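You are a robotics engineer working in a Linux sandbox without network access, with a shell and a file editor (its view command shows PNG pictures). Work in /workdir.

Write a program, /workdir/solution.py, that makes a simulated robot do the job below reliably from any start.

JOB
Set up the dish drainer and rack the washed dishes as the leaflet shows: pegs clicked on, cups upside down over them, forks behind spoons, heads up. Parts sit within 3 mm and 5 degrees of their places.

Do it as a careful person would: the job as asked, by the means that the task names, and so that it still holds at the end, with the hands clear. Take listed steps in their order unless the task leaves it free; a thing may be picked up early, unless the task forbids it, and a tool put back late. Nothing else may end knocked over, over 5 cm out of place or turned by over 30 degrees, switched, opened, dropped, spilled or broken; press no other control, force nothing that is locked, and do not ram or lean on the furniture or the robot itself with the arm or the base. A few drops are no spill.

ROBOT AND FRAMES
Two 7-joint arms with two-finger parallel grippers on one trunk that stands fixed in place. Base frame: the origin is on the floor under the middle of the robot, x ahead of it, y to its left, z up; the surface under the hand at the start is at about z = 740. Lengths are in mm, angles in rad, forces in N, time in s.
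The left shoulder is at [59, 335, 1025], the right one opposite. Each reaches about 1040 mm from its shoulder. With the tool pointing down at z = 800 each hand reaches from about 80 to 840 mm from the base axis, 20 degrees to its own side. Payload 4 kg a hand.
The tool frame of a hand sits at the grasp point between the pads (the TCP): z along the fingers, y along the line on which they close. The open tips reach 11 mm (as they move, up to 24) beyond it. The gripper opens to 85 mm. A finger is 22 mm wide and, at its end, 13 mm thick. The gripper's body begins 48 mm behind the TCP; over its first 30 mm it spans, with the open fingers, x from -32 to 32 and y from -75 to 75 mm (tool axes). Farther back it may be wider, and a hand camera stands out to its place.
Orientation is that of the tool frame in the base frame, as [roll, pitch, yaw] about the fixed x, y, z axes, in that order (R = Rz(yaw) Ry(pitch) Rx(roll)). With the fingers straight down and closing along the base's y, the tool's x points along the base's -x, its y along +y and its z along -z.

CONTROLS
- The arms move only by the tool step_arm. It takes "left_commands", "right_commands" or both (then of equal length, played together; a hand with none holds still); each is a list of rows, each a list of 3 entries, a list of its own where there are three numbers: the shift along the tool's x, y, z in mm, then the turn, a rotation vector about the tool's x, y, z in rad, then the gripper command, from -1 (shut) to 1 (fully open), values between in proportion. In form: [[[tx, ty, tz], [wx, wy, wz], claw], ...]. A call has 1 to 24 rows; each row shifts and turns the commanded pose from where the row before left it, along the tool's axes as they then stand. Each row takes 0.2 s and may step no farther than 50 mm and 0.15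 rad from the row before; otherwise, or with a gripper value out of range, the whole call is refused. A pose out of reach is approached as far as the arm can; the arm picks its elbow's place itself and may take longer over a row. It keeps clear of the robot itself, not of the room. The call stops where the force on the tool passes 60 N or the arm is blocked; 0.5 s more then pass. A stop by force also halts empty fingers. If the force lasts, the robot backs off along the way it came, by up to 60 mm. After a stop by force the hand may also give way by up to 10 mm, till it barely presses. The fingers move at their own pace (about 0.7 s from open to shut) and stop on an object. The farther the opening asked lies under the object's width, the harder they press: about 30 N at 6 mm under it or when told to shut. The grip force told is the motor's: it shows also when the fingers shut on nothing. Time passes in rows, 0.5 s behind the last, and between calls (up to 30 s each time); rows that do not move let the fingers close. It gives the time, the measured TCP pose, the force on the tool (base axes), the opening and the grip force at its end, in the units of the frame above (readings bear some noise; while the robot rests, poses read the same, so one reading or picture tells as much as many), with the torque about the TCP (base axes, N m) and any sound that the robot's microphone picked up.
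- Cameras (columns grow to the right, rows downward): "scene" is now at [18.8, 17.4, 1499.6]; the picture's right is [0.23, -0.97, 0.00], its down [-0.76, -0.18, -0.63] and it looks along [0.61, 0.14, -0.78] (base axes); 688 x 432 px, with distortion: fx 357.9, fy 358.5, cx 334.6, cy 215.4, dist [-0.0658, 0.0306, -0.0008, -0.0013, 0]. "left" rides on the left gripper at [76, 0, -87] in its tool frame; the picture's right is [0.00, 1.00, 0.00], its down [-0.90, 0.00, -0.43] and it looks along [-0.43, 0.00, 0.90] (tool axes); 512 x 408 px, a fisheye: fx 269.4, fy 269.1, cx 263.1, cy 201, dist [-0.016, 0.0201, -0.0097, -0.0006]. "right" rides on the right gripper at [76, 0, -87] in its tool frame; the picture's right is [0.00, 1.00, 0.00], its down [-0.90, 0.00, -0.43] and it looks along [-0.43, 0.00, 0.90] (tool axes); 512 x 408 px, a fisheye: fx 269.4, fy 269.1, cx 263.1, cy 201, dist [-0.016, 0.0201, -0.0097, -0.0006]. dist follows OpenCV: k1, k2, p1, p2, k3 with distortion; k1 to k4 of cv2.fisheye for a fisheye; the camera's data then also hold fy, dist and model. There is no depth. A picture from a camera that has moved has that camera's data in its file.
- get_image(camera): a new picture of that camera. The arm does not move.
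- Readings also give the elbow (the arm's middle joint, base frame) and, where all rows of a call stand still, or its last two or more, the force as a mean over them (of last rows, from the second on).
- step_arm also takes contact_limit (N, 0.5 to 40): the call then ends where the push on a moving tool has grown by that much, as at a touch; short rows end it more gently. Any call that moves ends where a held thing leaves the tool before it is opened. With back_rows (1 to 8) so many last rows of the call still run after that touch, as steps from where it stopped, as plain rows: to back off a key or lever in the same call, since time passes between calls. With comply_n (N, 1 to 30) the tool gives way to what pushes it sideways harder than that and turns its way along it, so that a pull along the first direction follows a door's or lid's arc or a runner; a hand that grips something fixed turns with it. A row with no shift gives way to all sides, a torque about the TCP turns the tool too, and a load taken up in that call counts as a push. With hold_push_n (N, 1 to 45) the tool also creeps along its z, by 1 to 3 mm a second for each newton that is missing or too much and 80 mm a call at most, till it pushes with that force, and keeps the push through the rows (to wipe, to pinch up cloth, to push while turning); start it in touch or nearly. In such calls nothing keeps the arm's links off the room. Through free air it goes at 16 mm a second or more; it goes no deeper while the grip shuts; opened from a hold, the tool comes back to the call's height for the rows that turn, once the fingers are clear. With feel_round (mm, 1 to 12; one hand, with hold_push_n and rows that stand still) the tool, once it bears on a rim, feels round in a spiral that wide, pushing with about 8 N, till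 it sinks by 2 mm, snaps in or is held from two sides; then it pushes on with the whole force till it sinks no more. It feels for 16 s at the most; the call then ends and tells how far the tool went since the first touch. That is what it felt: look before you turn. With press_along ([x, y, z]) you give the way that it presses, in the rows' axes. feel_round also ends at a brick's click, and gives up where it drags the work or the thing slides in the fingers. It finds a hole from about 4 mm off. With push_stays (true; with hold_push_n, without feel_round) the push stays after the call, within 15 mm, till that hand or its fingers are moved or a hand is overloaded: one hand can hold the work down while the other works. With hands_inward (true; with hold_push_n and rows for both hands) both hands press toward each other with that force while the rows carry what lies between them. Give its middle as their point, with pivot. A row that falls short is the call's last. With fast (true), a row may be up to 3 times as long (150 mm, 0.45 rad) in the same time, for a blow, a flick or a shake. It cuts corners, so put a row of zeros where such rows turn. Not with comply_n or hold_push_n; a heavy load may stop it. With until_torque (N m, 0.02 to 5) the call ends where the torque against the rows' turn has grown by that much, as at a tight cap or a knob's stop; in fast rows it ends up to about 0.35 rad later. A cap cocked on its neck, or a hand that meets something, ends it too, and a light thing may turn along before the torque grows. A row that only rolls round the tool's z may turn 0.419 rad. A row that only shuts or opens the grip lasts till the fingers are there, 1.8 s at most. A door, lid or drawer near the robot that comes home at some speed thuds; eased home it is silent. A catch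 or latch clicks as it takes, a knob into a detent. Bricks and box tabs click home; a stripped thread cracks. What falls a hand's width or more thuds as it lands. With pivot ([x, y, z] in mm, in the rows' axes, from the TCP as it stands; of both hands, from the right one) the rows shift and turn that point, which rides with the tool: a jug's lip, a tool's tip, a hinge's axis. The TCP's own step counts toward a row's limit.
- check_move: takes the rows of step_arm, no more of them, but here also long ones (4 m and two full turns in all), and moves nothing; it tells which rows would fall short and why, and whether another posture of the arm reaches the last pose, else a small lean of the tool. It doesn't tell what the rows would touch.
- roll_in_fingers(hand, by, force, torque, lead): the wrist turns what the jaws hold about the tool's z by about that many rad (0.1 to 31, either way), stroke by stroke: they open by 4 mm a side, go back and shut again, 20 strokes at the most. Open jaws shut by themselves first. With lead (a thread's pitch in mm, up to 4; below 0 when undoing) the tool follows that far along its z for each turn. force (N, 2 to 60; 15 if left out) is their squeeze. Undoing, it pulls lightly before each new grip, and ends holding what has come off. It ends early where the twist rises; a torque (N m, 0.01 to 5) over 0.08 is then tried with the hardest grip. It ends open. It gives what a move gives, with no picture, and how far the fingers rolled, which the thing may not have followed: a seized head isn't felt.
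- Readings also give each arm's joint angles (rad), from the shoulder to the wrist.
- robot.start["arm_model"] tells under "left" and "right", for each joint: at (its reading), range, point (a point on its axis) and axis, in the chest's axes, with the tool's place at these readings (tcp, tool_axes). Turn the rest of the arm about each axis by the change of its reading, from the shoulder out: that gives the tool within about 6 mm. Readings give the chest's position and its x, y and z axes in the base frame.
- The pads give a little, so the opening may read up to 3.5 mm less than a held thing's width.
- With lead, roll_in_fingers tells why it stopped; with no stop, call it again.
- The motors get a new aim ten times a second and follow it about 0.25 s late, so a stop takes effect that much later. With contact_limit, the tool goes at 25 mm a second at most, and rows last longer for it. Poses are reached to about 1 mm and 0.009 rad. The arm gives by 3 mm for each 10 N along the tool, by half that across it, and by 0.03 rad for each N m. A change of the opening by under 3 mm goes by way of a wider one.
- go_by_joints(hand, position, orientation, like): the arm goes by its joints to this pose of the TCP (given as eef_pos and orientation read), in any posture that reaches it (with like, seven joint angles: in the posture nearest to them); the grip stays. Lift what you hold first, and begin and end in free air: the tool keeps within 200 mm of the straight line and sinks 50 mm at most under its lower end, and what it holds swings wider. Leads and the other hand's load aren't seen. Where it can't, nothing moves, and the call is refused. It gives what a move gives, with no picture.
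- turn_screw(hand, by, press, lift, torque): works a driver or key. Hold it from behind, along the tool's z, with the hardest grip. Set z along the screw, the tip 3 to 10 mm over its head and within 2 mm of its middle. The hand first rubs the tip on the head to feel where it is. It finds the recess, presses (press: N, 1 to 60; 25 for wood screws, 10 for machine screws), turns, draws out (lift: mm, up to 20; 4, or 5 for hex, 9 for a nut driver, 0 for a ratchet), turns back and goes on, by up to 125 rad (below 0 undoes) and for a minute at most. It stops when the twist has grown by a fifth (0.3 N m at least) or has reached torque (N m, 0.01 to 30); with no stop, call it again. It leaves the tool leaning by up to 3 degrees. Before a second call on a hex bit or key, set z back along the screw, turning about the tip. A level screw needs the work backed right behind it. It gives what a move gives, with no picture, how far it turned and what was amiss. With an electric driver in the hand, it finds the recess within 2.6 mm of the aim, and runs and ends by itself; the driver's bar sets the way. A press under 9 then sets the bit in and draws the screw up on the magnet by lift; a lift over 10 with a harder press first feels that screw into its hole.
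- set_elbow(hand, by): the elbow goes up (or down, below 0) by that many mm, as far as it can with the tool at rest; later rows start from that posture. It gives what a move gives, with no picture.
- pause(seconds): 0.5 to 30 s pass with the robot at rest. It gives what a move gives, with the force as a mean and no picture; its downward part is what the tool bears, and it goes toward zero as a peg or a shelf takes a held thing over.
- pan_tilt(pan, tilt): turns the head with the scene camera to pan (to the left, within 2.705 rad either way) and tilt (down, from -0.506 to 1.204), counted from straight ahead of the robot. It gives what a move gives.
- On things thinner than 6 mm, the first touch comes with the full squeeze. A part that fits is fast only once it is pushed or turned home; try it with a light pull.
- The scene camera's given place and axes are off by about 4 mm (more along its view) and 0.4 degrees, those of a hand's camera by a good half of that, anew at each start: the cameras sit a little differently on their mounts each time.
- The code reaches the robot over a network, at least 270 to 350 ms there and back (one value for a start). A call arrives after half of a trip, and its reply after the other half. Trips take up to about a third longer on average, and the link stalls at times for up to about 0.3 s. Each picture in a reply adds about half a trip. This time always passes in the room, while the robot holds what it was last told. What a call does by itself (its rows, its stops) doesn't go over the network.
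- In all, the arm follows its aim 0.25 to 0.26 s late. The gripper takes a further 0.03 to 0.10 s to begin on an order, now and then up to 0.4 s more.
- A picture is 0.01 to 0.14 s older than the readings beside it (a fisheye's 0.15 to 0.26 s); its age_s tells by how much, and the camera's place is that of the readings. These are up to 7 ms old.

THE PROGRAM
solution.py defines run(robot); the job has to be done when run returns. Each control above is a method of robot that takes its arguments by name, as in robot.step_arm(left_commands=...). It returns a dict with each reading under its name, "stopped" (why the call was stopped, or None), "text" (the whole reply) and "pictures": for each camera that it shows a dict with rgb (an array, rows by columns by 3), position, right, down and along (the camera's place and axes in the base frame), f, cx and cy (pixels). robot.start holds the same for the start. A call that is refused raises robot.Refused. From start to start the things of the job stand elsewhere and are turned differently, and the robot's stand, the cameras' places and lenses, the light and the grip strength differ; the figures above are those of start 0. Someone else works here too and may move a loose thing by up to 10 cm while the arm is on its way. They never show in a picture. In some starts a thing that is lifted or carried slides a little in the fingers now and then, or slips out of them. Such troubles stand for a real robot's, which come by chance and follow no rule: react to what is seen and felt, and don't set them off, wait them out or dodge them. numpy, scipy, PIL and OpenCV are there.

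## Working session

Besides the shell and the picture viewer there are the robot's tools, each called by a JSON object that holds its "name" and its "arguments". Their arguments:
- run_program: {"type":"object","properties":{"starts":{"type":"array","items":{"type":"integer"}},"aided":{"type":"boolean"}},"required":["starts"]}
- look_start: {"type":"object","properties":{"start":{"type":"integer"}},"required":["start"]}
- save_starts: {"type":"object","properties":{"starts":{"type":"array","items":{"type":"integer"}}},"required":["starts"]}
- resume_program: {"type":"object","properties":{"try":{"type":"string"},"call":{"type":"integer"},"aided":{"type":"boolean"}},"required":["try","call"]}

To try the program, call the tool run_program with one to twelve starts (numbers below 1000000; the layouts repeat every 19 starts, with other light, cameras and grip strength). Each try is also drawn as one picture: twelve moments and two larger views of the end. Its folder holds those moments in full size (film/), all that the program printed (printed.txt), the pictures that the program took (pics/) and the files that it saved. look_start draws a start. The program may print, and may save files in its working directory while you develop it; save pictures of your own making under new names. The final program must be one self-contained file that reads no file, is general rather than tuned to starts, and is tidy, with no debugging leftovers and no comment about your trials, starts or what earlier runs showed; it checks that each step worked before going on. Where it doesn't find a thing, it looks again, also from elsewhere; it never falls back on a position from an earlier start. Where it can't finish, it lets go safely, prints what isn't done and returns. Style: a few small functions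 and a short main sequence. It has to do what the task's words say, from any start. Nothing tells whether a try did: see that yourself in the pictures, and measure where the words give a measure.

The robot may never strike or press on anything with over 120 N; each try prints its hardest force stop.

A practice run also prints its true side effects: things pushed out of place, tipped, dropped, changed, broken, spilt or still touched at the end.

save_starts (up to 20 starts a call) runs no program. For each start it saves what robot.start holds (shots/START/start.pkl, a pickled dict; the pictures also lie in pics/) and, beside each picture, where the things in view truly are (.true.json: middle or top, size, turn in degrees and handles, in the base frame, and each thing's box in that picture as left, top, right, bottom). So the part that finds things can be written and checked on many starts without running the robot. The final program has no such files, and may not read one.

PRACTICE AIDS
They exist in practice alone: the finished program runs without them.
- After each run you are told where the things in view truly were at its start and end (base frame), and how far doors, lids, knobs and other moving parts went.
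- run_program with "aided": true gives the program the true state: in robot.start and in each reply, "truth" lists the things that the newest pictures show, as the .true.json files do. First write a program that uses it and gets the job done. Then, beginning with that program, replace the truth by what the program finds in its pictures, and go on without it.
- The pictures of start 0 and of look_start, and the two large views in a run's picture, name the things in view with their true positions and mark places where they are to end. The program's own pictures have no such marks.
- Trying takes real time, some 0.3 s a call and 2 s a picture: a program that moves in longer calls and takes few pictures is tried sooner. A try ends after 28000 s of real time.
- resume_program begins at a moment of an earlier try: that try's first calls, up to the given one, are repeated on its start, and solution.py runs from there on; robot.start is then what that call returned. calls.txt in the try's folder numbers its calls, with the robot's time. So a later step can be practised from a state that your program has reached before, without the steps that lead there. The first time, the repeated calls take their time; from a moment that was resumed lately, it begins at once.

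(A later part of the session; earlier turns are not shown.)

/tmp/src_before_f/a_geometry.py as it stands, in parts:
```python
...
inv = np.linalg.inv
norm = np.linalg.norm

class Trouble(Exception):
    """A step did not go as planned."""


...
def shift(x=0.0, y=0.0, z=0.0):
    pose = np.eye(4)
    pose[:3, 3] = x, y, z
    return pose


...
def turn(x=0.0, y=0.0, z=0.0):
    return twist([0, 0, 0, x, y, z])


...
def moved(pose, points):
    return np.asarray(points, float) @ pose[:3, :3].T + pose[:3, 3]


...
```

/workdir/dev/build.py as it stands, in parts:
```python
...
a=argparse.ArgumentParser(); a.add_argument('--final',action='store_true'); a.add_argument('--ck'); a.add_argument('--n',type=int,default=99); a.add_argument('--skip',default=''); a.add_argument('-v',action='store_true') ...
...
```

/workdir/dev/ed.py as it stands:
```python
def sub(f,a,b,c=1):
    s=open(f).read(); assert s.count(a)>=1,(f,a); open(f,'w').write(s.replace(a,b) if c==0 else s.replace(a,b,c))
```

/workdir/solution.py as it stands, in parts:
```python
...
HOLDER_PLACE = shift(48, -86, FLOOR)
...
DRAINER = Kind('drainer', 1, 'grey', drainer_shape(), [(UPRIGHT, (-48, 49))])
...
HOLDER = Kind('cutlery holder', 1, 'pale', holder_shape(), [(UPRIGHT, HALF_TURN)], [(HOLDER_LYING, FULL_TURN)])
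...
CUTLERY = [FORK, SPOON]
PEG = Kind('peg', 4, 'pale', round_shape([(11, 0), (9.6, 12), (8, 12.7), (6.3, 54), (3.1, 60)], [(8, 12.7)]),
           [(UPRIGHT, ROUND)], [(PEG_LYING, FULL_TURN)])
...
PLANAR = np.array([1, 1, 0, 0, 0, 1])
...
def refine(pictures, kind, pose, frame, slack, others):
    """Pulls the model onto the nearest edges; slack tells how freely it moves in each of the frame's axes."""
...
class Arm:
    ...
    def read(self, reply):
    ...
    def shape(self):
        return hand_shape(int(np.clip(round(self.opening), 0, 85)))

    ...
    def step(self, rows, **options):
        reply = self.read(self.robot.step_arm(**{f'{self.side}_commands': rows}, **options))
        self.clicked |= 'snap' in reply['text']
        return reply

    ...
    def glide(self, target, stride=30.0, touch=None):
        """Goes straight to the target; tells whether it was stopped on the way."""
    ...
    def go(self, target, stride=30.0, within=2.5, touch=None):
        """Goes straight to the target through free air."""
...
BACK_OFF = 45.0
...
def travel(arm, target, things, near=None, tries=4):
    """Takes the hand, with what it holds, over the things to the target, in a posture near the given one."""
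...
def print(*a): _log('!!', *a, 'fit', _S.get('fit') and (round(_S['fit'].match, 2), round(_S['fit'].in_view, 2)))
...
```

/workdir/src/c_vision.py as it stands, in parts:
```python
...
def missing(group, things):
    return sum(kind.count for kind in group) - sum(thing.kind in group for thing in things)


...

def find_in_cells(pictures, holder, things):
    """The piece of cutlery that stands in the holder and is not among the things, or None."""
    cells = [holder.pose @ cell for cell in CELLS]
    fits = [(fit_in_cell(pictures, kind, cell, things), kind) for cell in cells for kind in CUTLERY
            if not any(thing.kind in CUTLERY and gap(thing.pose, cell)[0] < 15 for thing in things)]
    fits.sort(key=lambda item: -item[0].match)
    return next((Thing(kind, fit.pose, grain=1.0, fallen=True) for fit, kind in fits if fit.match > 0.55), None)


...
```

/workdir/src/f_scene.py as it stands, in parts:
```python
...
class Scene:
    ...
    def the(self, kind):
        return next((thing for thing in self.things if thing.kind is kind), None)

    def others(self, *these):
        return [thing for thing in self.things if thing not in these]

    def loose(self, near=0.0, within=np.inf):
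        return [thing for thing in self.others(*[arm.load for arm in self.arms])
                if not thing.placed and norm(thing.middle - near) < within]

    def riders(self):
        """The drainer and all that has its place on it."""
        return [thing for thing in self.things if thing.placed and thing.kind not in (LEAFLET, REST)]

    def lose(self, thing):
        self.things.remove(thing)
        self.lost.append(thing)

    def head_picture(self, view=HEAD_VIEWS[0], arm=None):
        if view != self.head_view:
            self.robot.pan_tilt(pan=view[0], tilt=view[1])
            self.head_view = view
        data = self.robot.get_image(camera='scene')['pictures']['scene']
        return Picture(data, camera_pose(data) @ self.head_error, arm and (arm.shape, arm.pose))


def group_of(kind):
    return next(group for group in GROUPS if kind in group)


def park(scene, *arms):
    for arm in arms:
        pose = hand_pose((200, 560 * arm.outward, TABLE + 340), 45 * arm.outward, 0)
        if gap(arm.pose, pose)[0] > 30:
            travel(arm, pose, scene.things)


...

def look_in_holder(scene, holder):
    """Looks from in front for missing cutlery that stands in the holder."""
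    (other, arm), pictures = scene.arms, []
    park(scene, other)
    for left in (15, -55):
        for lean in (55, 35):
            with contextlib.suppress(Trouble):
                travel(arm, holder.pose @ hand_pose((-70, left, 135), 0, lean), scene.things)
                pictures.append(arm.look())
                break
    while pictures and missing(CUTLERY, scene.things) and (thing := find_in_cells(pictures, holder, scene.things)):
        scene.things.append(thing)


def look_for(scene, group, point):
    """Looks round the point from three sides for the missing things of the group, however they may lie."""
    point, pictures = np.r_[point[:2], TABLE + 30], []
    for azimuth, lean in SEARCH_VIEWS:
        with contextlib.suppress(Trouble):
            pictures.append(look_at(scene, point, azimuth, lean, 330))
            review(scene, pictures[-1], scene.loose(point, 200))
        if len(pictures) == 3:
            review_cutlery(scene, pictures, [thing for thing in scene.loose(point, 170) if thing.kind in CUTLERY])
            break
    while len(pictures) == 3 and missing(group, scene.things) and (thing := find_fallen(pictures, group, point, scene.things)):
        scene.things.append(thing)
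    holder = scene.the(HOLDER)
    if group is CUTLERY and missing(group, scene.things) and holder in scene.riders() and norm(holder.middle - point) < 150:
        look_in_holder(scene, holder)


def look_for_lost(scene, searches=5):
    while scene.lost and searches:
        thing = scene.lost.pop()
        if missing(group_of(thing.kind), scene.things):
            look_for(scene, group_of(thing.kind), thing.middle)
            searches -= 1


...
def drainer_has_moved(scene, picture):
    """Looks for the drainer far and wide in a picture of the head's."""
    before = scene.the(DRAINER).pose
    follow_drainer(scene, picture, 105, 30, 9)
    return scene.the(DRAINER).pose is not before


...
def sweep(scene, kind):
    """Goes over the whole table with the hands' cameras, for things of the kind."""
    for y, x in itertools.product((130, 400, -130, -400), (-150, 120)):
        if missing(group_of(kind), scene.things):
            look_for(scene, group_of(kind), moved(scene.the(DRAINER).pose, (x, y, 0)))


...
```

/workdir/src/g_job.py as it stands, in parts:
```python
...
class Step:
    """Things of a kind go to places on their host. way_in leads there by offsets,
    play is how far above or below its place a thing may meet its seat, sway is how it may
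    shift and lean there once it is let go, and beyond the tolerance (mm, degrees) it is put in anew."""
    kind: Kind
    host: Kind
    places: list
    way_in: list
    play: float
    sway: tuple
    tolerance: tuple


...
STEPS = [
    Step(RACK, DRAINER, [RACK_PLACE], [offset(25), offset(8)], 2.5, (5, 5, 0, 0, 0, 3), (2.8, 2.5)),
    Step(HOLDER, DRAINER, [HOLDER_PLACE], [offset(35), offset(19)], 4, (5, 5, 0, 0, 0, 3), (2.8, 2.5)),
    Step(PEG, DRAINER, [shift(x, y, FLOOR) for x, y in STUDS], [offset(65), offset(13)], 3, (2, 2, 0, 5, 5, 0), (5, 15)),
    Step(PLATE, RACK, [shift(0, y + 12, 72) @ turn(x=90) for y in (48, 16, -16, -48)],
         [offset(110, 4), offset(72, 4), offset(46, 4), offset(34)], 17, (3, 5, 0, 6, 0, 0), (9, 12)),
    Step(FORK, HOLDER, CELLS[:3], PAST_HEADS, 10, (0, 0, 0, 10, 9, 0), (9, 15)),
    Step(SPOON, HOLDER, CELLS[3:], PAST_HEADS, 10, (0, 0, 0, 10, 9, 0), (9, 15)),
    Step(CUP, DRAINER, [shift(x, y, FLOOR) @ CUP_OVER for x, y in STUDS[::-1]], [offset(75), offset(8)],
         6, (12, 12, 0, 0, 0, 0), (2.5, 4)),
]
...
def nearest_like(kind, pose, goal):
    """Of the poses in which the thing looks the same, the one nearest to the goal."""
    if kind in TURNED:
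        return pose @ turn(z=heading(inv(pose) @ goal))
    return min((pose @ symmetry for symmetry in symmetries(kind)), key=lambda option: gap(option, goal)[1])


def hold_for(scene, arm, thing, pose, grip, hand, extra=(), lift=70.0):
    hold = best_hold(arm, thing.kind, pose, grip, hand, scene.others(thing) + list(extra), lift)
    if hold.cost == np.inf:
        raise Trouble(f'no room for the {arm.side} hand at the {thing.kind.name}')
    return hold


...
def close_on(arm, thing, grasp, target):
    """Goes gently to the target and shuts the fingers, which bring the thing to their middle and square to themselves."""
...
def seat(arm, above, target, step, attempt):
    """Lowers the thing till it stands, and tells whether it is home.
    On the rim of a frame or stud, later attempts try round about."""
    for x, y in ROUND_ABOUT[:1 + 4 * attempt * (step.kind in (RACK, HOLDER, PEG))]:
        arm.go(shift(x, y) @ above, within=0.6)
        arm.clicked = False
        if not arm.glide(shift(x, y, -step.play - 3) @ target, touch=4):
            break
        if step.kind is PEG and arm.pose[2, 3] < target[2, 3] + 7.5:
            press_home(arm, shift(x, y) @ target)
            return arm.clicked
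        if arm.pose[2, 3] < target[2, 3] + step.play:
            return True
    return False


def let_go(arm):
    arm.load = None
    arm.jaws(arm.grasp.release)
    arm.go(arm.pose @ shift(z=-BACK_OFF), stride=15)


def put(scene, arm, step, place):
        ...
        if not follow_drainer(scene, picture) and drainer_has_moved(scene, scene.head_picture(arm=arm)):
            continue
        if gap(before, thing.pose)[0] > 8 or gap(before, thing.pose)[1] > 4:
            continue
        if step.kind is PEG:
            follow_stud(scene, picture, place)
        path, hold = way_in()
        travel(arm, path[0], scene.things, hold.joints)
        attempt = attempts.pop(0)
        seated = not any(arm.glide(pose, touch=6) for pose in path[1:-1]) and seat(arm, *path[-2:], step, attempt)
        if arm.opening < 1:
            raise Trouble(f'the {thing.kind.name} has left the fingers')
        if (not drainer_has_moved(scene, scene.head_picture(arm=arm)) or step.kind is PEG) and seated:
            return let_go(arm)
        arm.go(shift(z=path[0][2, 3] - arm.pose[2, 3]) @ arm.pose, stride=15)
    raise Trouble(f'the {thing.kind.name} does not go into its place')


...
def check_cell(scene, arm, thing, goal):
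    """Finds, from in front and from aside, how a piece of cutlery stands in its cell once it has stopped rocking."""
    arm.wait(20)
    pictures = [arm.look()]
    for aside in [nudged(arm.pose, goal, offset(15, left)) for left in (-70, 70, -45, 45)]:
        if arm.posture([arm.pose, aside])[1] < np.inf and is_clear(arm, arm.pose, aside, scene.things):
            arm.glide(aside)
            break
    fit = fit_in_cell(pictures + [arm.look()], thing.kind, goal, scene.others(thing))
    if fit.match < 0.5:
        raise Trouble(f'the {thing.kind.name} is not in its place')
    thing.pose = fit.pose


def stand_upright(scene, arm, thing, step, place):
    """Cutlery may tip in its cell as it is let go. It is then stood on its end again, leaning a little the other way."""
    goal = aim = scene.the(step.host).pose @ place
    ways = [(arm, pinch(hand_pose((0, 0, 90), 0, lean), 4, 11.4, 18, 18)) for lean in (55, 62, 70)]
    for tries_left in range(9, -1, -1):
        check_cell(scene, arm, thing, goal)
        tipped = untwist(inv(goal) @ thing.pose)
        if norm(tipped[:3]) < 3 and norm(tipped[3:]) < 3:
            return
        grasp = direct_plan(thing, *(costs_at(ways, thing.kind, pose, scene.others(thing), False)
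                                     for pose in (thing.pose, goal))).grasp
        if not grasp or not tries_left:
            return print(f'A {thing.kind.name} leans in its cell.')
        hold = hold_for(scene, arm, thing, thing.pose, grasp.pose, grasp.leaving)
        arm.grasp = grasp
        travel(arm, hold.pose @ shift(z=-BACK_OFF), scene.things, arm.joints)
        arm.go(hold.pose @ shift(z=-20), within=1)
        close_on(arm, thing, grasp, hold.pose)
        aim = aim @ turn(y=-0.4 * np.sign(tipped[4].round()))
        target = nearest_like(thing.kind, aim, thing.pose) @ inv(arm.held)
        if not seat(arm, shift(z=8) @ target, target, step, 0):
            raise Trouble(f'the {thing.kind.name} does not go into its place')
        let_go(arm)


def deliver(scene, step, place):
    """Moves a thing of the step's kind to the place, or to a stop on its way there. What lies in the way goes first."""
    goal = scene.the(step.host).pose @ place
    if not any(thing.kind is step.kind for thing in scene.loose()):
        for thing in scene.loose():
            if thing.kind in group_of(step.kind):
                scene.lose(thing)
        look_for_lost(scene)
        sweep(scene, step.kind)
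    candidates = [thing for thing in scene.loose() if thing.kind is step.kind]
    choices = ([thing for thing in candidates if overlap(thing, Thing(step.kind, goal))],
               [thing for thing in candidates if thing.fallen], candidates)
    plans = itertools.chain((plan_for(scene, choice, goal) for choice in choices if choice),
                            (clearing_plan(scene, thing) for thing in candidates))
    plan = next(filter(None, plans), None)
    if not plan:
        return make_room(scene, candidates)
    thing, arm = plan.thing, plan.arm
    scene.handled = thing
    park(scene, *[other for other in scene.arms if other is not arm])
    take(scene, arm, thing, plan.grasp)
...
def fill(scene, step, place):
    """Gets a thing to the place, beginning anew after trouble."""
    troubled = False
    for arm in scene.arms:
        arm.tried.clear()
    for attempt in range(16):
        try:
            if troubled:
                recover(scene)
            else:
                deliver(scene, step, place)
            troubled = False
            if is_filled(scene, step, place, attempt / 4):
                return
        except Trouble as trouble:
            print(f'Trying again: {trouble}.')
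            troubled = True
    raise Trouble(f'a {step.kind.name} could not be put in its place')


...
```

```bash
cd /workdir; cat src/e_plan.py; cat dev/dry.py
```

```text
# ---------------------------------------------------------------- planning

BACK_OFF = 45.0
OVERHEAD = 90.0


def clearance(bodies, things, limit=40.0):
    """The least distance of the bodies, each a (shape, pose), from the table and the things."""
    points = np.concatenate([moved(pose, shape.skin) for shape, pose in bodies])
    least = min(limit, points[:, 2].min() - TABLE)
    for thing in things:
        near = ((points - thing.middle) ** 2).sum(1) < (thing.kind.shape.radius + max(least, 0)) ** 2
        if near.any():
            least = min(least, thing.kind.shape.distance(moved(inv(thing.pose), points[near]), max(least, 0.1)))
    return least


def bodies_at(arm, pose):
    return [(arm.shape, pose)] + ([(arm.load.kind.shape, pose @ arm.held)] if arm.load else [])


def height_of(bodies):
    return min(moved(pose, shape.corners)[:, 2].min() for shape, pose in bodies) - TABLE


def raised(arm, pose, height, give=None):
    """The pose higher up, and nearer to the shoulder (by give at most) where the arm's reach asks for that."""
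    wrist = moved(pose, (0, 0, -HAND)) + (0, 0, height) - arm.shoulder
    spread = norm(wrist[:2])
    inward = np.clip(spread - np.sqrt(max(690 ** 2 - wrist[2] ** 2, 0)), 0, give or 0.7 * max(height - 40, 0))
    return shift(*-wrist[:2] / spread * inward, height) @ pose


def is_clear(arm, start, end, things, slack=2):
    """Whether the straight way is free, or at least not tighter than its start by more than the slack."""
    distance, angle = gap(start, end)
    length, done = distance + 4 * angle, 0.0
    room = clearance(bodies_at(arm, start), things)
    least = min(room, 8) - slack
    while done < length and room > least:
        done = min(done + max(room, 5), length)
        room = clearance(bodies_at(arm, between(start, end, done / length)), things)
    return room > least


def route(arm, target, joints, things):
    """Free poses over the hand and over the target, between which the arm can swing by its joints."""
    @functools.cache
    def escape(end, slack, height, inward):
        pose, near = (target, joints) if end else (arm.pose, arm.joints)
        towards = (arm.shoulder - pose[:3, 3])[:2]
        top = shift(*towards / norm(towards) * inward) @ raised(arm, pose, height)
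        top_joints, strain = arm.posture([top], near, 3)
        if (strain < np.inf and height_of(bodies_at(arm, top)) > OVERHEAD - 1
                and clearance(bodies_at(arm, top), things) > 25 and is_clear(arm, pose, top, things, slack)):
            return top, top_joints if end else arm.joints_after(top) if height or inward else arm.joints

    def free(first, last):
        for share in np.linspace(0, 1, int(np.abs(last - first).max() / 0.1) + 3)[1:-1]:
            bodies, margin = bodies_at(arm, arm.tool_pose(first + share * (last - first))), 25 * np.sin(np.pi * share)
            if height_of(bodies) < OVERHEAD - 10 or clearance(bodies, things, 50) < 20 + margin:
                return False
        return True

    offsets = list(itertools.product((0, 30, 60, 100, 150, 220), (0, 70, 160)))
    pairs = sorted(itertools.product(offsets, repeat=2), key=lambda pair: sum(pair[0] + pair[1]))
    for slack, (first, last) in itertools.product((2, 6, 12), pairs):
        rise, fall = escape(0, slack, *first), escape(1, slack, *last)
        if rise and fall and free(rise[1], fall[1]):
            return *rise, *fall
    raise Trouble(f'no free way for the {arm.side} arm')


def travel(arm, target, things, near=None, tries=4):
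    """Takes the hand, with what it holds, over the things to the target, in a posture near the given one."""
    things = [thing for thing in things if thing is not arm.load]
    joints, strain = arm.posture([target]) if near is None else arm.posture([target], near, 3)
    if strain == np.inf or not tries:
        raise Trouble(f"out of the {arm.side} arm's reach")
    distance, angle = gap(arm.pose, target)
    if distance < 100 and angle < 25 and np.abs([joints, joints if near is None else near] - arm.joints).max(1).min() < 0.7:
        if is_clear(arm, arm.pose, target, things) or is_clear(arm, target, arm.pose, things):
            return arm.go(target)
    rise, rise_joints, fall, fall_joints = route(arm, target, joints, things)
    try:
        if gap(arm.pose, rise)[0] > 1:
            arm.go(rise, within=6)
    except Shortfall:
        if height_of(bodies_at(arm, arm.pose)) < OVERHEAD - 10:
            raise
    if np.abs(arm.joints - rise_joints).max() > 1:
        return travel(arm, target, things, near, tries - 1)
    arm.swing(fall, fall_joints)
    if gap(fall, target)[0] > 1:
        arm.go(target)


@dataclass(eq=False)
class Grasp:
    """The tool's pose on a thing, the thing's width there, and the openings before and after holding it.
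    settling is how the tool's pose on the thing changes as the fingers squeeze."""
    pose: np.ndarray
    width: float
    opening: float
    release: float
    cost: float = 0.0
    settling: np.ndarray = field(default_factory=shift)

    @property
    def taking(self):
        return hand_shape(self.opening, self.width)

    @property
    def leaving(self):
        return hand_shape(self.release, self.width)


def pinch(frame, inset, width, opening, release, cost=0.0):
    """A grasp with the finger tips inset mm beyond the origin of the frame."""
    return Grasp(frame @ shift(z=inset - finger_tip(width)), width, opening, release, cost)


def rim_pinch(lean, side, cost=0.0):
    """A grasp on a plate's rim, which turns in the fingers till it lies flat on the pads."""
    before, after = (hand_pose((-58, 0, 19), 0, angle) @ turn(z=side) for angle in (lean, 61.5))
    return replace(pinch(before, 5, 4, 15, 12, cost), settling=after @ shift(z=-5.5) @ inv(before))


def usual_grasps(kind):
    if kind is RACK:
        return [pinch(hand_pose((-32, 0, 58), 0, lean), 14, 69, 82, 78, abs(lean - 20) / 60) for lean in (10, 20, 30, 40)]
    if kind is HOLDER:
        outside = [pinch(hand_pose((0, -lean / 3, 62), 90, lean), 14, 58, 80, 68, abs(lean) / 40)
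                   for lean in (-30, -15, 0, 15, 30, 45, 55)]
        dividers = [pinch(hand_pose((-13.75, 0, 78), 0, lean) @ shift(x=11 - 10.5 * np.cos(np.radians(lean))),
                          10.5 * np.sin(np.radians(lean)), 38, 54, 50, 3) for lean in (35, 45)]
        return outside + dividers
    if kind is PEG:
        return [pinch(hand_pose((0, 0, 36), 0, lean), 13, 14.5, 32, 26, abs(lean) / 20) for lean in (0, 15, 30)]
    if kind is PLATE:
        return [rim_pinch(50, side) for side in (90, -90)]
    if kind is CUP:
        base = [pinch(turn(x=180) @ hand_pose((0, 0, -16), 0, lean), 13, 51, 74, 63, abs(lean - 20) / 30)
                for lean in (0, 15, 30, 45)]
        return base + [pinch(hand_pose((0, 0, 58), 0, lean), 12, 57, 78, 74, lean / 30) for lean in (0, 20)]
    return [pinch(hand_pose((depth, 0, 90), 0, lean), 0, 11.4, 28, 18, abs(lean - 70) / 10 + 2 - depth)
            for lean in (65, 70, 75) for depth in (1.5, -1.5)]


def awkward_grasps(kind):
    """More grasps, for things that have fallen over or lie close to others."""
    if kind is RACK:
        return [pinch(hand_pose((-32, 0, 58), 0, lean), 14, 69, 82, 78, 3) for lean in (-20, -5, 55, 70)]
    if kind is HOLDER:
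        lying = [pinch(inv(HOLDER_LYING) @ hand_pose((0, 17, 44), 90, lean), 4, 78, 85, 85, 3) for lean in (-30, 0, 30)]
        return lying + [pinch(hand_pose((0, -37, 50), 90, lean), 14, 58, 80, 68, 3) for lean in (70, 90)]
    if kind is PEG:
        low = [pinch(hand_pose((0, 0, z), 0, lean), inset, 14.5, 28, 24, 3 - inset / 4)
               for z, lean, inset in ((36, 45, 6), (32, 62, 0.5), (32, 72, 2), (32, 95, 5))]
        tight = [pinch(hand_pose((0, 0, z), 0, 95), 5, 14, opening, 22, 5) for z, opening in ((48, 20), (22, 23))]
        return low + tight + [pinch(inv(PEG_LYING) @ hand_pose((0, y, 2), azimuth, 0), 0, 60, 70, 68, 5)
                              for y in (-6, 6) for azimuth in (84, 96)]
    if kind is PLATE:
        return [rim_pinch(lean, 90, 3) for lean in (42, 60)]
    if kind is CUP:
        return [pinch(turn(x=180) @ hand_pose((0, 0, -20), 0, 60), 10, 51, 70, 63, 3),
                pinch(hand_pose((0, 0, 58), 0, 85), 12, 57, 78, 74, 3)]
    on_edge = [pinch(hand_pose((0, 0, z), 90, 90), 2, 8, 18, 16, 5) for z in (65, 40, 15)]
    return on_edge + [pinch(hand_pose((depth, 0, z), 0, lean), 0, 11.4, 20, 17, 4) for z, lean, depth in
                      ((90, 75, -0.5), (90, 60, -2.5), (90, 90, 2), (65, 90, 2), (40, 90, 2), (15, 90, 2))]


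@functools.lru_cache(maxsize=None)
def grasps_of(kind, awkward):
    if not awkward:
        return usual_grasps(kind)
    grasps = grasps_of(kind, False) + awkward_grasps(kind)
    return grasps + [replace(grasp, pose=grasp.pose @ turn(z=180), cost=grasp.cost + 3) for grasp in grasps]


def symmetries(kind):
    return [turn(z=angle) for angle in range(0, 360, 15 if kind in TURNED else 180)]


@dataclass
class Hold:
    """A way to have the hand at a thing: its pose, the joints there and the cost."""
    pose: np.ndarray = None
    joints: np.ndarray = None
    cost: float = np.inf


def best_hold(arm, kind, pose, grip, hand, things, lift=70.0, least=0.5):
    """The easiest way to have the hand at grip on a thing at the pose, in reach and clear, also backed off or raised."""
    options = []
    if kind in CUTLERY:
        things = [thing for thing in things if not (thing.placed and thing.kind in CUTLERY)]
    for tool in [pose @ symmetry @ grip for symmetry in symmetries(kind)]:
        wrist = moved(tool, (0, 0, -HAND))
        if norm(wrist - arm.shoulder) < UPPER_ARM + FOREARM and wrist[2] > TABLE + 90 and height_of([(hand, tool)]) > 0:
            path = [tool, tool @ shift(z=-BACK_OFF), raised(arm, tool, lift)]
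            options.append((Hold(tool, *arm.posture(path, weight=0.02)), path))
    best = Hold()
    for hold, path in sorted(options, key=lambda option: option[0].cost):
        if hold.cost >= best.cost:
            break
        room = 20.0
        for tool in [path[0]] + [between(path[0], end, share) for end in path[1:] for share in (0.3, 0.6, 1)]:
            room = min(room, clearance([(hand, tool)], things, room))
            if room < least:
                break
        else:
            hold.cost += 16 / (room + 2) - 16 / 22
            best = min(best, hold, key=lambda option: option.cost)
    return best


@dataclass
class Plan:
    """An arm takes a thing with a grasp. It sets it down at a stop, or hands it over there, or goes to the goal."""
    cost: float = np.inf
    thing: Thing = None
    arm: Arm = None
    grasp: Grasp = None
    stop: np.ndarray = None
    taker: tuple = None


def hand_as_thing(shape, pose):
    return Thing(Kind('hand', 0, '', shape, []), pose)


def costs_at(ways, kind, pose, things, taking):
    """The cost of each way, an (arm, grasp), to take or to leave a thing at the pose; hopeless ways are left out.
    A way that has been tried more than once for the same place costs more."""
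    costs = {(arm, grasp): best_hold(arm, kind, pose, grasp.pose, grasp.taking if taking else grasp.leaving, things).cost
             + grasp.cost / 2 + 2 * max(arm.tried.count(grasp) - 1, 0) for arm, grasp in ways}
    return dict(sorted(((way, cost) for way, cost in costs.items() if cost < np.inf), key=lambda item: item[1]))


def direct_plan(thing, picks, puts):
    return min([Plan(picks[way] + puts[way], thing, *way) for way in picks if way in puts] + [Plan()],
               key=lambda plan: plan.cost)


def handover_plan(thing, picks, puts, things, spot):
    """One hand holds the thing level over the spot, and the other takes it from there."""
    best = Plan()
    for (giver, first), (taker, second) in itertools.product(list(picks)[:5], list(puts)[:8]):
        if giver is taker or first.pose[:3, 2] @ second.pose[:3, 2] > 0.1:
            continue
        for height in (200, 260, 320):
            cost = picks[giver, first] + puts[taker, second] + 4 + height / 150
            stop = shift(*spot[:2], TABLE + height) @ turn(x=90 * taker.outward * np.sign(second.pose[2, 2]))
            give = best_hold(giver, thing.kind, stop, first.pose, first.leaving, things, 0, 15) if cost < best.cost else Hold()
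            if give.cost < np.inf:
                others = things + [hand_as_thing(first.leaving, give.pose)]
                cost += (give.cost + best_hold(taker, thing.kind, stop, second.pose, second.taking, others, 0).cost) / 3
                best = min(best, Plan(cost, thing, giver, first, stop, (taker, second)), key=lambda plan: plan.cost)
    return best


def free_stands(scene, thing, near):
    """Free poses to let the thing go in, spot by spot: where its like stood at first, then on the table near a point."""
    kind, others = thing.kind, scene.others(thing)
    stances = kind.stances + kind.mishaps
    if kind in CUTLERY:
        stances = [(shift(z=4) @ FLAT, FULL_TURN), (ON_REST @ turn(z=45), FULL_TURN)]
    homes = ([home.pose] for home in sorted(scene.homes, key=lambda home: norm(home.middle - near))
             if home.kind in group_of(kind))
    spots = ([shift(*spot) @ turn(z=yaw) @ stance for stance, headings in stances for yaw in range(*headings, 45)]
             for spot in sorted(scene.spots, key=lambda spot: norm(spot - near)))
    for poses in itertools.chain(homes, spots):
        if free := [pose for pose in poses if clearance([(kind.shape, shift(z=17) @ pose)], others, 17) > 15]:
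            yield free


def stopover_plan(scene, thing, picks, puts, away=0.0):
    """Sets the thing down on a free spot, at least so far away, from where it can be taken to the goal."""
    best, kind, things = Plan(), thing.kind, scene.others(thing)
    stands = free_stands(scene, thing, (thing.middle + (1040, 0, 1480)) / 3)
    stands = (stops for stops in stands if gap(stops[0], thing.pose)[0] >= away)
    for stops in itertools.islice(stands, 40 if picks else 0):
        for stop in stops:
            leave = costs_at(list(picks)[:4], kind, stop, things, False)
            take = costs_at(puts, kind, stop, things, True) if leave else {}
            if take:
                first, second = direct_plan(thing, picks, leave), direct_plan(thing, take, puts)
                plan = Plan(first.cost + second.cost + 3, thing, first.arm, first.grasp, stop)
                best = min(best, plan, key=lambda option: option.cost)
        if best.cost < np.inf:
            break
    return best


def plan_for(scene, candidates, goal):
    """The easiest way to get one of the candidates to the goal; harder ways are only weighed if need be."""
    kind, spot = candidates[0].kind, moved(scene.the(DRAINER).pose, (-170, 0, 0)) * (1, 0.5, 1)

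    def rounds():
        for awkward in (False, True):
            ways = list(itertools.product(scene.arms, grasps_of(kind, awkward)))
            puts = costs_at(ways, kind, goal, scene.others(*candidates), False)
            starts = [(thing, costs_at(ways, kind, thing.pose, scene.others(thing), True)) for thing in candidates]
            yield [direct_plan(thing, picks, puts) for thing, picks in starts], 9 + 3 * awkward
            yield [handover_plan(thing, picks, puts, scene.others(thing), spot) for thing, picks in starts], 14
        yield [stopover_plan(scene, thing, picks, puts) for thing, picks in starts], np.inf

    best = Plan()
    for plans, good_enough in rounds():
        best = min([best] + plans, key=lambda plan: plan.cost)
        if best.cost < good_enough:
            return best
    return None


def clearing_plan(scene, blocked):
    """Sets down elsewhere a neighbour that touches the blocked thing or keeps the hand from it."""
    def room(thing):
        return blocked.kind.shape.distance(moved(inv(blocked.pose) @ thing.pose, thing.kind.shape.skin))

    def picks_of(thing, *without):
        ways = itertools.product(scene.arms, grasps_of(thing.kind, True))
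        return costs_at(ways, thing.kind, thing.pose, scene.others(thing, *without), True)

    for thing in sorted(scene.loose(), key=room):
        if thing is not blocked and (room(thing) < 10 or room(thing) < 50 and picks_of(blocked, thing)):
            picks = picks_of(thing)
            plan = stopover_plan(scene, thing, picks, picks, away=170)
            if plan.thing:
                return plan
    return None


def slides(scene, blocked):
    """Pieces of cutlery round the blocked one, each with a free slide; those that make most room by the handle first."""
    options = []
    for thing in [piece for piece in scene.loose(blocked.middle, 100) if piece.kind in CUTLERY]:
        skin, others = moved(thing.pose, thing.kind.shape.skin), scene.others(thing)
        handle = skin[thing.kind.shape.skin[:, 2] < 100]

        def rooms(points, things):
            return np.array([other.kind.shape.distance(moved(inv(other.pose), points), 22) for other in things])

        for way in np.r_[ring(14, 0, count=12), ring(26, 0, count=12)]:
            before, *later = (rooms(skin + share * way, others) for share in (0, 0.3, 0.6, 1))
            if (later > before.clip(None, 2) - 2).all() and norm(scene.spots - thing.middle - way, axis=1).min() < 45:
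                neighbours = scene.others(thing, scene.the(REST))
                gain = (rooms(handle + way, neighbours) - rooms(handle, neighbours)).sum()
                options.append((gain - norm(way) / 20, thing, way))
    return [option[1:] for option in sorted(options, key=lambda option: -option[0]) if option[0] > 0]


def finger_on(scene, thing):
    """The arm and the hold with which the shut fingers touch a piece of cutlery from above."""
    along = np.degrees(np.arctan2(thing.pose[1, 2], thing.pose[0, 2]))
    tips = [hand_pose(thing.middle + (0, 0, 3), azimuth, 0) @ shift(y=aside, z=-finger_tip(0))
            for azimuth in (along, along + 180) for aside in (-4, 0, 4)]
    return min([(arm, best_hold(arm, thing.kind, thing.pose, inv(thing.pose) @ tip, hand_shape(0), scene.others(thing)))
                for arm in scene.arms for tip in tips], key=lambda option: option[1].cost)


"""Kinematic dry run: python dev/dry.py 0 1 2 ..."""
from lib import *
import _main as M, traceback, os
V=os.environ.get('V')
def layout(i):
    f=f'out/layout{i}.pkl'
    if os.path.exists(f): return [Thing(KINDS[n],p,pl) for n,p,pl in load(f)]
    T=[]; st=load(f'shots/{i}/start.pkl'); cut=[]
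    for t in truth(i):
        x,y,z=t['centre']; n=t['name']; b=shift(x,y,TABLE)
        if n=='dish drainer': T.insert(0,Thing(DRAINER,b@turn(z=(t['yaw']+180)%180-90),True))
        elif n=='plate rack': T.append(Thing(RACK,b@turn(z=t['yaw']+90)))
        elif n=='cutlery holder': T.append(Thing(HOLDER,b@turn(z=t['yaw']+90)))
        elif n=='small plate': T.append(Thing(PLATE,b))
        elif n=='juice cup': T.append(Thing(CUP,b@CUP.stances[t['tilt']>90][0]))
        elif n in('fork','spoon'): cut.append(Thing(KINDS[n],b@turn(z=t['yaw']-90)@ON_REST))
    cut.sort(key=lambda t:-t.middle[1])
    if len(cut)==5: cut.append(Thing(SPOON,shift(*cut[4].middle-cut[3].middle)@cut[4].pose))
    T+=cut; p=Picture(st['pictures']['scene'],camera_pose(st['pictures']['scene']))
    T.append(Thing(LEAFLET,find_leaflet(p,T[0]).pose,True))
    find_things(p,[[PEG]],T)
    pickle.dump([(t.kind.name,t.pose,t.placed) for t in T],open(f,'wb')); return T
class Sim:
    class Refused(Exception): pass
    def __init__(s,i):
        s.start=load(f'shots/{i}/start.pkl'); s.r={k:v for k,v in s.start.items() if k!='pictures'}; s.r.update(stopped=None,text='snap'); s.t=0; s.low=99; s.cross=0
    def set(s,a,pose,j):
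        s.r[a.side+'_eef_pos']=pose[:3,3]; s.r[a.side+'_orientation']=Rotation.from_matrix(pose[:3,:3]).as_euler('xyz'); s.r[a.side+'_joint angles']=j
    def step_arm(s,**k):
        a=s.sc.arms['right_commands' in k]; pose=a.pose; j=a.joints
        for t,w,c in k[a.side+'_commands']:
            s.t+=.2
            if any(t) or any(w):
                new=pose@twist([*t,*np.degrees(w)]); J,_=a.postures(new)
                ok=((J>JOINT_LOW-[1,0,1,0,1,0,1])&(J<JOINT_HIGH+[1,0,1,0,1,0,1])).all(1)
                d=np.where(ok,np.abs((J-j+np.pi)%(2*np.pi)-np.pi).sum(1),99)
                if d.min()>2.5: print('   fell short',a.side,new[:3,3],d.min(),j); break
                pose,j=new,J[d.argmin()]
        s.set(a,pose,j); s.r[a.side+'_opening']=(c+1)*42.5 if c>-1 else s.width; s.t+=1; return dict(s.r)
    def go_by_joints(s,hand,position,orientation,like):
        a=s.sc.arms[hand=='right']; pose=shift(*position); pose[:3,:3]=Rotation.from_euler('xyz',orientation).as_matrix()
        s.t+=np.abs(np.array(like)-a.joints).max()/.3+1; s.cross+=like[5]*a.joints[5]<0; s.set(a,pose,np.array(like)); return dict(s.r)
def patch():
    M.Arm.look=lambda s:None
    M.check_head=M.follow_stud=M.inspect=M.drainer_has_moved=M.Scene.head_picture=lambda *a,**k:None
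    M.follow_drainer=lambda *a:True
    M.recover=lambda sc:setattr(sc.handled,'pose',STOP[0])
    def cl(sc,arm,p):
        if arm.load.kind is PLATE and not getattr(arm.load,'tilted',0):
            arm.load.tilted=1; arm.load.pose=arm.pose@arm.held
    M.check_load=cl
    def cp(sc,a,t,st,pl): t.pose=sc.the(st.host).pose@pl; return 0
    M.check_place=cp
    rng=np.random.default_rng(0); seq=itertools.cycle([(0,10),(0,-10),(8,-8),(0,0)])
    def cc(sc,a,t,goal):
        for left in (-70, 70, -45, 45, 0):
            aside=nudged(a.pose, goal, offset(15, left))
            if a.posture([a.pose, aside])[1] < np.inf and is_clear(a, a.pose, aside, sc.things): a.glide(aside); break
        r,p=next(seq); F=goal@shift(z=75); t.pose=goal@shift(z=75)@shift(8.3*np.sign(p),-10*np.sign(r))@turn(r,p)@shift(z=-75); LOG.append(f'[{left}:{np.degrees(np.arccos(-a.grasp.pose[2,2])):.0f}:{a.robot.t:.0f}]')
    M.check_cell=cc
    co=M.close_on
    def c2(arm,t,g,tg): arm.robot.width=g.width; t.tilted=0; co(arm,t,g,tg)
    M.close_on=c2
    def st(arm,ab,t,step,n): arm.go(t); return True
    M.seat=st
    pf=M.plan_for
    def p2(*a):
        r=pf(*a)
        if not r: return r
        STOP[0]=r.stop; LOG.append(f"{r.thing.kind.name[-4:]}:{r.arm.side[0]}{gi(r.thing.kind,r.grasp)}{'>%d'%gi(r.thing.kind,r.taker[1]) if r.taker else '+' if r.stop is not None else ''}={r.cost:.0f}"); return r
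    M.plan_for=p2
LOG=[]; STOP=[None]
def gi(k,g): return next(i for i,h in enumerate(grasps_of(k,True)) if np.allclose(h.pose,g.pose))
def dry(i):
    sim=Sim(i); sc=sim.sc=Scene(sim); sc.things=layout(i); sc.things.append(cutlery_rest(sc.things)); sc.spots=table_spots(sc.things); t0=time.time(); LOG.clear(); fails=[]
    park(sc,*sc.arms)
    for step in STEPS:
        for place in step.places:
            loose=[t for t in sc.loose() if t.kind is step.kind]
            if not loose: sc.things.append(Thing(step.kind,sc.the(step.host).pose@place,True)); continue
            if os.environ.get('K') and step.kind.name not in os.environ['K'].split(','): loose[0].pose,loose[0].placed=sc.the(step.host).pose@place,True; continue
            try:
                for _ in range(3):
                    M.deliver(sc,step,place)
                    if M.is_filled(sc,step,place,0): break
                else: raise Trouble('stopovers')
            except Trouble as e:
                fails.append(f"{step.kind.name}[{[p is place for p in step.places].index(True)}] {e} in {[f.name for f in traceback.extract_tb(e.__traceback__)[2:]]}")
                pickle.dump(dict(things=[(t.kind.name,t.pose,t.placed) for t in sc.things],arms=[(a.pose,a.joints,a.opening,a.load and sc.things.index(a.load),a.held) for a in sc.arms]),open(f'out/fail{i}_{len(fails)}.pkl','wb'))
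                t=next((a.load for a in sc.arms if a.load),loose[0])
                for a in sc.arms:
                    a.load=None; pose=hand_pose((200,560*a.outward,TABLE+340),45*a.outward,0); sim.set(a,pose,a.posture([pose],weight=0)[0]); a.read(sim.r)
                t.pose,t.placed=sc.the(step.host).pose@place,True
    print(f'== {i} tray {sc.things[0].middle[:2].round()} {heading(sc.things[0].pose):.0f} sim {sim.t:.0f}s cross {sim.cross} real {time.time()-t0:.0f}s', ' '.join(LOG) if V else '', *['\n     FAIL '+f for f in fails],flush=True)
if __name__=='__main__':
    patch()
    for i in sys.argv[1:]: dry(int(i))
```

```bash
cd /workdir; cp -r src /tmp/src_bak_0700; cat > /tmp/e1.py <<'EOF'
import sys; sys.path.insert(0,'dev')
from ed import sub
G='src/g_job.py'; F='src/f_scene.py'; A='src/a_geometry.py'; C='src/c_vision.py'
sub(A,'''class Trouble(Exception):
    """A step did not go as planned."""
''','''class Failure(Exception):
    """The job cannot be finished."""


class Trouble(Exception):
    """A step did not go as planned."""
''')
# Step table
sub(G,'''    """Things of a kind go to places on their host. way_in leads there by offsets,
    play is how far above or below its place a thing may meet its seat, sway is how it may
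    shift and lean there once it is let go, and beyond the tolerance (mm, degrees) it is put in anew."""
    kind: Kind
    host: Kind
    places: list
    way_in: list
    play: float
    sway: tuple
    tolerance: tuple
''','''    """Things of a kind go to places on their host. way_in leads there by offsets, and play is how far
    above or below its place a thing may meet its seat. Beyond the tolerance (mm, degrees) it is put in anew;
    sway is how it may shift and lean once it is let go."""
    kind: Kind
    host: Kind
    places: list
    way_in: list
    play: float
    tolerance: tuple
    sway: tuple = ()
''')
sub(G,'''2.5, (5, 5, 0, 0, 0, 3), (2.8, 2.5)),''','''2.5, (2.8, 2.5), (5, 5, 0, 0, 0, 3)),''')
sub(G,'''4, (5, 5, 0, 0, 0, 3), (2.8, 2.5)),''','''4, (2.8, 2.5), (5, 5, 0, 0, 0, 3)),''')
sub(G,'''3, (2, 2, 0, 5, 5, 0), (5, 15)),''','''3, (5, 15), (2, 2, 0, 5, 5, 0)),''')
sub(G,'''17, (3, 5, 0, 6, 0, 0), (9, 12)),''','''17, (9, 12), (3, 5, 0, 6, 0, 0)),''')
sub(G,'''PAST_HEADS, 10, (0, 0, 0, 10, 9, 0), (9, 15)),''','''PAST_HEADS, 10, (14, 20)),''',0)
sub(G,'''6, (12, 12, 0, 0, 0, 0), (2.5, 4)),''','''6, (2.5, 4), (12, 12, 0, 0, 0, 0)),''')
# peg click
sub(G,'''        arm.clicked = False
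        if not arm.glide(shift(x, y, -step.play - 3) @ target, touch=4):
            break
        if step.kind is PEG and arm.pose[2, 3] < target[2, 3] + 7.5:
''','''        if not arm.glide(shift(x, y, -step.play - 3) @ target, touch=4):
            break
        if step.kind is PEG and (arm.clicked or arm.pose[2, 3] < target[2, 3] + 7.5):
''')
sub(G,'''        attempt = attempts.pop(0)
''','''        attempt, arm.clicked = attempts.pop(0), False
''')
sub(G,'''        if (not drainer_has_moved(scene, scene.head_picture(arm=arm)) or step.kind is PEG) and seated:
            return let_go(arm)
''','''        stayed = not drainer_has_moved(scene, scene.head_picture(arm=arm))
        if arm.clicked if step.kind is PEG else seated and stayed:
            return let_go(arm)
''')
# cutlery
sub(G,'''    if fit.match < 0.5:
        raise Trouble(f'the {thing.kind.name} is not in its place')
    thing.pose = fit.pose
''','''    if fit.match < 0.35:
        raise Trouble(f'the {thing.kind.name} is not in its place')
    thing.pose = fit.pose


def stand_again(scene, arm, thing, grasp, step, aim):
    """Takes a piece of cutlery that leans in its cell by the handle and stands it on its end as aimed."""
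    hold = hold_for(scene, arm, thing, thing.pose, grasp.pose, grasp.leaving)
    arm.grasp = grasp
    travel(arm, hold.pose @ shift(z=-BACK_OFF), scene.things, arm.joints)
    try:
        arm.go(hold.pose @ shift(z=-20), within=1)
        close_on(arm, thing, grasp, hold.pose)
        target = nearest_like(thing.kind, aim, thing.pose) @ inv(arm.held)
        seat(arm, shift(z=8) @ target, target, step, 0)
    finally:
        let_go(arm)
''')
sub(G,'''        hold = hold_for(scene, arm, thing, thing.pose, grasp.pose, grasp.leaving)
        arm.grasp = grasp
        travel(arm, hold.pose @ shift(z=-BACK_OFF), scene.things, arm.joints)
        arm.go(hold.pose @ shift(z=-20), within=1)
        close_on(arm, thing, grasp, hold.pose)
        aim = aim @ turn(y=-0.4 * np.sign(tipped[4].round()))
        target = nearest_like(thing.kind, aim, thing.pose) @ inv(arm.held)
        if not seat(arm, shift(z=8) @ target, target, step, 0):
            raise Trouble(f'the {thing.kind.name} does not go into its place')
        let_go(arm)
''','''        aim = aim @ turn(y=-0.4 * np.sign(tipped[4].round()))
        with contextlib.suppress(Trouble):
            stand_again(scene, arm, thing, grasp, step, aim)
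''')
sub(G,'''    if not any(thing.kind is step.kind for thing in scene.loose()):
        for thing in scene.loose():
            if thing.kind in group_of(step.kind):
                scene.lose(thing)
        look_for_lost(scene)
        sweep(scene, step.kind)
    candidates = [thing for thing in scene.loose() if thing.kind is step.kind]
''','''    candidates = [thing for thing in scene.loose() if thing.kind is step.kind]
    if not candidates:
        return sweep(scene, step.kind)
''')
sub(G,'''    raise Trouble(f'a {step.kind.name} could not be put in its place')''','''    raise Failure(f'a {step.kind.name} could not be put in its place')''')
sub(G,'''    except Trouble as trouble:
        print(f'Stopped: {trouble}. Not''','''    except (Failure, Trouble) as reason:
        print(f'Stopped: {reason}. Not''')
# scene
sub(F,'''def look_in_holder(scene, holder):
    """Looks from in front for missing cutlery that stands in the holder."""
    (other, arm), pictures = scene.arms, []
    park(scene, other)
''','''def look_in_holder(scene, least):
    """Looks from in front for missing cutlery that stands in the holder and shows with the least match."""
    (other, arm), holder, pictures = scene.arms, scene.the(HOLDER), []
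    if holder not in scene.riders() or not missing(CUTLERY, scene.things):
        return
    park(scene, other)
''')
sub(F,'''(thing := find_in_cells(pictures, holder, scene.things)):''','''(thing := find_in_cells(pictures, holder, scene.things, least)):''')
sub(F,'''    holder = scene.the(HOLDER)
    if group is CUTLERY and missing(group, scene.things) and holder in scene.riders() and norm(holder.middle - point) < 150:
        look_in_holder(scene, holder)
''','''    if group is CUTLERY and norm(moved(scene.the(DRAINER).pose @ HOLDER_PLACE, HOLDER.shape.middle) - point) < 150:
        look_in_holder(scene, 0.55)
''')
sub(F,'''    """Goes over the whole table with the hands' cameras, for things of the kind."""
    for y, x in itertools.product((130, 400, -130, -400), (-150, 120)):
        if missing(group_of(kind), scene.things):
            look_for(scene, group_of(kind), moved(scene.the(DRAINER).pose, (x, y, 0)))
''','''    """Goes over the whole table with the hands' cameras for a thing of the kind; one like it may have been misread."""
    group = group_of(kind)
    for _ in range(2):
        for thing in scene.loose():
            if thing.kind in group:
                scene.lose(thing)
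        look_for_lost(scene)
        for y, x in itertools.product((130, 400, -130, -400), (-150, 120)):
            if missing(group, scene.things):
                look_for(scene, group, moved(scene.the(DRAINER).pose, (x, y, 0)))
        if group is CUTLERY:
            look_in_holder(scene, 0.4)
        if any(thing.kind is kind for thing in scene.loose()):
            return
    raise Failure(f'a {kind.name} is nowhere to be seen')
''')
sub(C,'''def find_in_cells(pictures, holder, things):''','''def find_in_cells(pictures, holder, things, least):''')
sub(C,'''for fit, kind in fits if fit.match > 0.55), None)''','''for fit, kind in fits if fit.match > least), None)''')
EOF
python /tmp/e1.py
python - <<'EOF'
import glob,re
fs=sorted(glob.glob('/workdir/src/[a-y]_*.py'))
for i,f in enumerate(fs):
    s=open(f).read().strip('\n')+('\n\n\n' if i<len(fs)-1 else '\n'); open(f,'w').write(s)
EOF
python dev/build.py --final; python -m pyflakes solution.py 2>&1 | head; python -m pycodestyle --max-line-length=130 solution.py 2>&1 | head -5
python - <<'EOF'
import ast,re,collections
s=open('/workdir/solution.py').read(); t=ast.parse(s)
words=collections.Counter(re.findall(r'[A-Za-z_]\w*',s))
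names=[n.name for n in ast.walk(t) if isinstance(n,(ast.FunctionDef,ast.ClassDef))]+[x.id for n in t.body if isinstance(n,ast.Assign) for tt in n.targets for x in ast.walk(tt) if isinstance(x,ast.Name)]+[a.asname or a.name for n in t.body if isinstance(n,(ast.Import,ast.ImportFrom)) for a in n.names]
print('unused',[n for n in names if words[n]<2])
print('dups',[n for n,c in collections.Counter(n.name for n in t.body if isinstance(n,(ast.FunctionDef,ast.ClassDef))).items() if c>1])
for f in ast.walk(t):
    if isinstance(f,ast.FunctionDef):
        used={x.id for x in ast.walk(f) if isinstance(x,ast.Name) and isinstance(x.ctx,ast.Load)}
        st={x.id for x in ast.walk(f) if isinstance(x,ast.Name) and isinstance(x.ctx,ast.Store)}|{a.arg for a in f.args.args}
        u=st-used-{'_','self'}
        if u: print(f.name,u)
L=s.split('\n'); print(len(L),max(map(len,L)),sum(len(l)>125 for l in L),[i+1 for i,l in enumerate(L) if len(l)>128])
print([l for l in L if '#' in l and not l.startswith('# ---')])
EOF
cat dev/lib.py | head -30
```

```text
python3.13: No module named pyflakes
python3.13: No module named pycodestyle
unused []
dups []
2086 130 11 [1538]
["# The drainer's frame has its origin on the table under its middle, x to the back and y to the left.", '        if shape is CUP.shape and pose[2, 2] > 0.9:  # its lower wall mirrors the table and has no edge']
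import glob,pickle,json,time,sys
_src=''.join(open(f).read() for f in sorted(glob.glob('/workdir/src/[a-y]_*.py')))
open('/workdir/dev/_main.py','w').write(_src)
from _main import *
np.set_printoptions(suppress=True,linewidth=170,precision=2)
def load(f): return pickle.load(open(f,'rb'))
def save(f,im): cv2.imwrite(f,np.ascontiguousarray(im[...,::-1]))
def grid(ims,n):
    ims=list(ims)
    while len(ims)%n: ims.append(ims[0]*0)
    return np.vstack([np.hstack(ims[i:i+n]) for i in range(0,len(ims),n)])
def overlay(pic,things,s=2,others=None,spacing=2.5):
    im=cv2.resize(pic.data['rgb'],None,fx=s,fy=s,interpolation=cv2.INTER_CUBIC)
    for t in [t for t in things if t.kind is not REST]:
        P,_,_=pic.outline(t.kind.shape,t.pose,[o for o in (things if others is None else others) if o is not t],spacing)
        col={'fork':(255,0,0),'spoon':(0,0,255),'peg':(255,0,255)}.get(t.kind.name,(0,255,0))
        for u,v in (pic.project(P)+.5)*s-.5: cv2.circle(im,(int(round(u)),int(round(v))),0 if s<1.3 else 1,col,-1)
    return im
def truth(i):
    seen={}
    for c in ('scene','left','right'):
        for t in json.load(open(f'/workdir/shots/{i}/pics/000_{c}.true.json'))['things']: seen[(t['name'],tuple(t['centre']))]=t
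    return list(seen.values())
KINDS={k.name:k for k in (DRAINER,LEAFLET,REST,PLATE,CUP,HOLDER,FORK,SPOON,PEG,RACK)}
class Fake:
    Refused=KeyError
    def __init__(s,i=0): s.start=load(f'/workdir/shots/{i}/start.pkl')
def things_of(st): return [Thing(KINDS[n],*r) for n,*r in st['things']]
def shot(f):
    d=load(f); d['data']['rgb']=cv2.imdecode(d['data']['rgb'],1)
```

```bash
cd /workdir; python - <<'EOF'
import sys; sys.path.insert(0,'dev')
from ed import sub
G='src/g_job.py'
sub(G,"except (Failure, Trouble) as reason:","except (Failure, Trouble, robot.Refused) as reason:")
sub('src/f_scene.py',"""    if group is CUTLERY and norm(moved(scene.the(DRAINER).pose @ HOLDER_PLACE, HOLDER.shape.middle) - point) < 150:
""","""    if group is CUTLERY and norm(moved(scene.the(DRAINER).pose @ HOLDER_PLACE, (0, 0, 40)) - point) < 150:
""")
EOF
python dev/build.py --final; sed -n 1538p solution.py; time V=1 timeout 280 python dev/dry.py 7
```

```text
        fits = [(refine(pictures, kind, thing.pose, shift(*thing.middle), PLANAR, scene.others(thing)), kind) for kind in CUTLERY]
== 7 tray [491.  30.] -2 sim 1319s cross 0 real 148s rack:l0=1 lder:r2=0 peg:l0=1 peg:l0=1 peg:r0=1 peg:r1=2 late:r1=3 late:l1=4 late:l1=4 late:l0=5 fork:r2=8 [-70:70:491] [-70:55:520] [-70:55:534] [-70:55:547] fork:r2=8 [70:70:595] [-70:55:629] [-70:55:642] [-70:55:656] fork:r0=9 [70:65:702] [70:55:716] [70:55:730] [70:70:744] poon:r2=7 [-70:70:798] [-70:55:816] [-70:55:830] [-70:55:843] poon:r2=8 [70:70:888] [-70:55:907] [-70:55:920] [-70:55:934] poon:r4=9 [70:75:995] [70:55:1017] [70:55:1031] [70:70:1045] cup:r2=1 cup:r2=1 cup:r5>1=7 cup:r5>1=7
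real	2m28.923s
user	2m27.699s
sys	0m0.121s
```

```bash
cd /workdir; python - <<'EOF'
import sys; sys.path.insert(0,'dev')
from ed import sub
sub('src/f_scene.py',"""        fits = [(refine(pictures, kind, thing.pose, shift(*thing.middle), PLANAR, scene.others(thing)), kind) for kind in CUTLERY]
""","""        others = scene.others(thing)
        fits = [(refine(pictures, kind, thing.pose, shift(*thing.middle), PLANAR, others), kind) for kind in CUTLERY]
""")
EOF
python dev/build.py --final; cp solution.py /tmp/final_042.py; python -c "
import importlib.util as u; s=u.spec_from_file_location('s','solution.py'); m=u.module_from_spec(s); import sys; sys.modules['s']=m; s.loader.exec_module(m); print(m.run)"; tail -20 solution.py
```

```text
<function run at 0x7fb55ffca0c0>
            if not attempts_left:
                raise
    survey(scene)
    scene.things.append(cutlery_rest(scene.things))
    scene.spots, scene.homes = table_spots(scene.things), [replace(thing) for thing in scene.loose()]


def run(robot):
    scene = Scene(robot)
    to_do = [(step, place) for step in STEPS for place in step.places]
    try:
        prepare(scene)
        while to_do:
            fill(scene, *to_do[0])
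            del to_do[0]
        print('The drainer is set up and the dishes are racked.')
    except (Failure, Trouble, robot.Refused) as reason:
        print(f'Stopped: {reason}. Not in place: {", ".join(step.kind.name for step, _ in to_do)}.')
    with contextlib.suppress(Trouble):
        clear_hands(scene)
```

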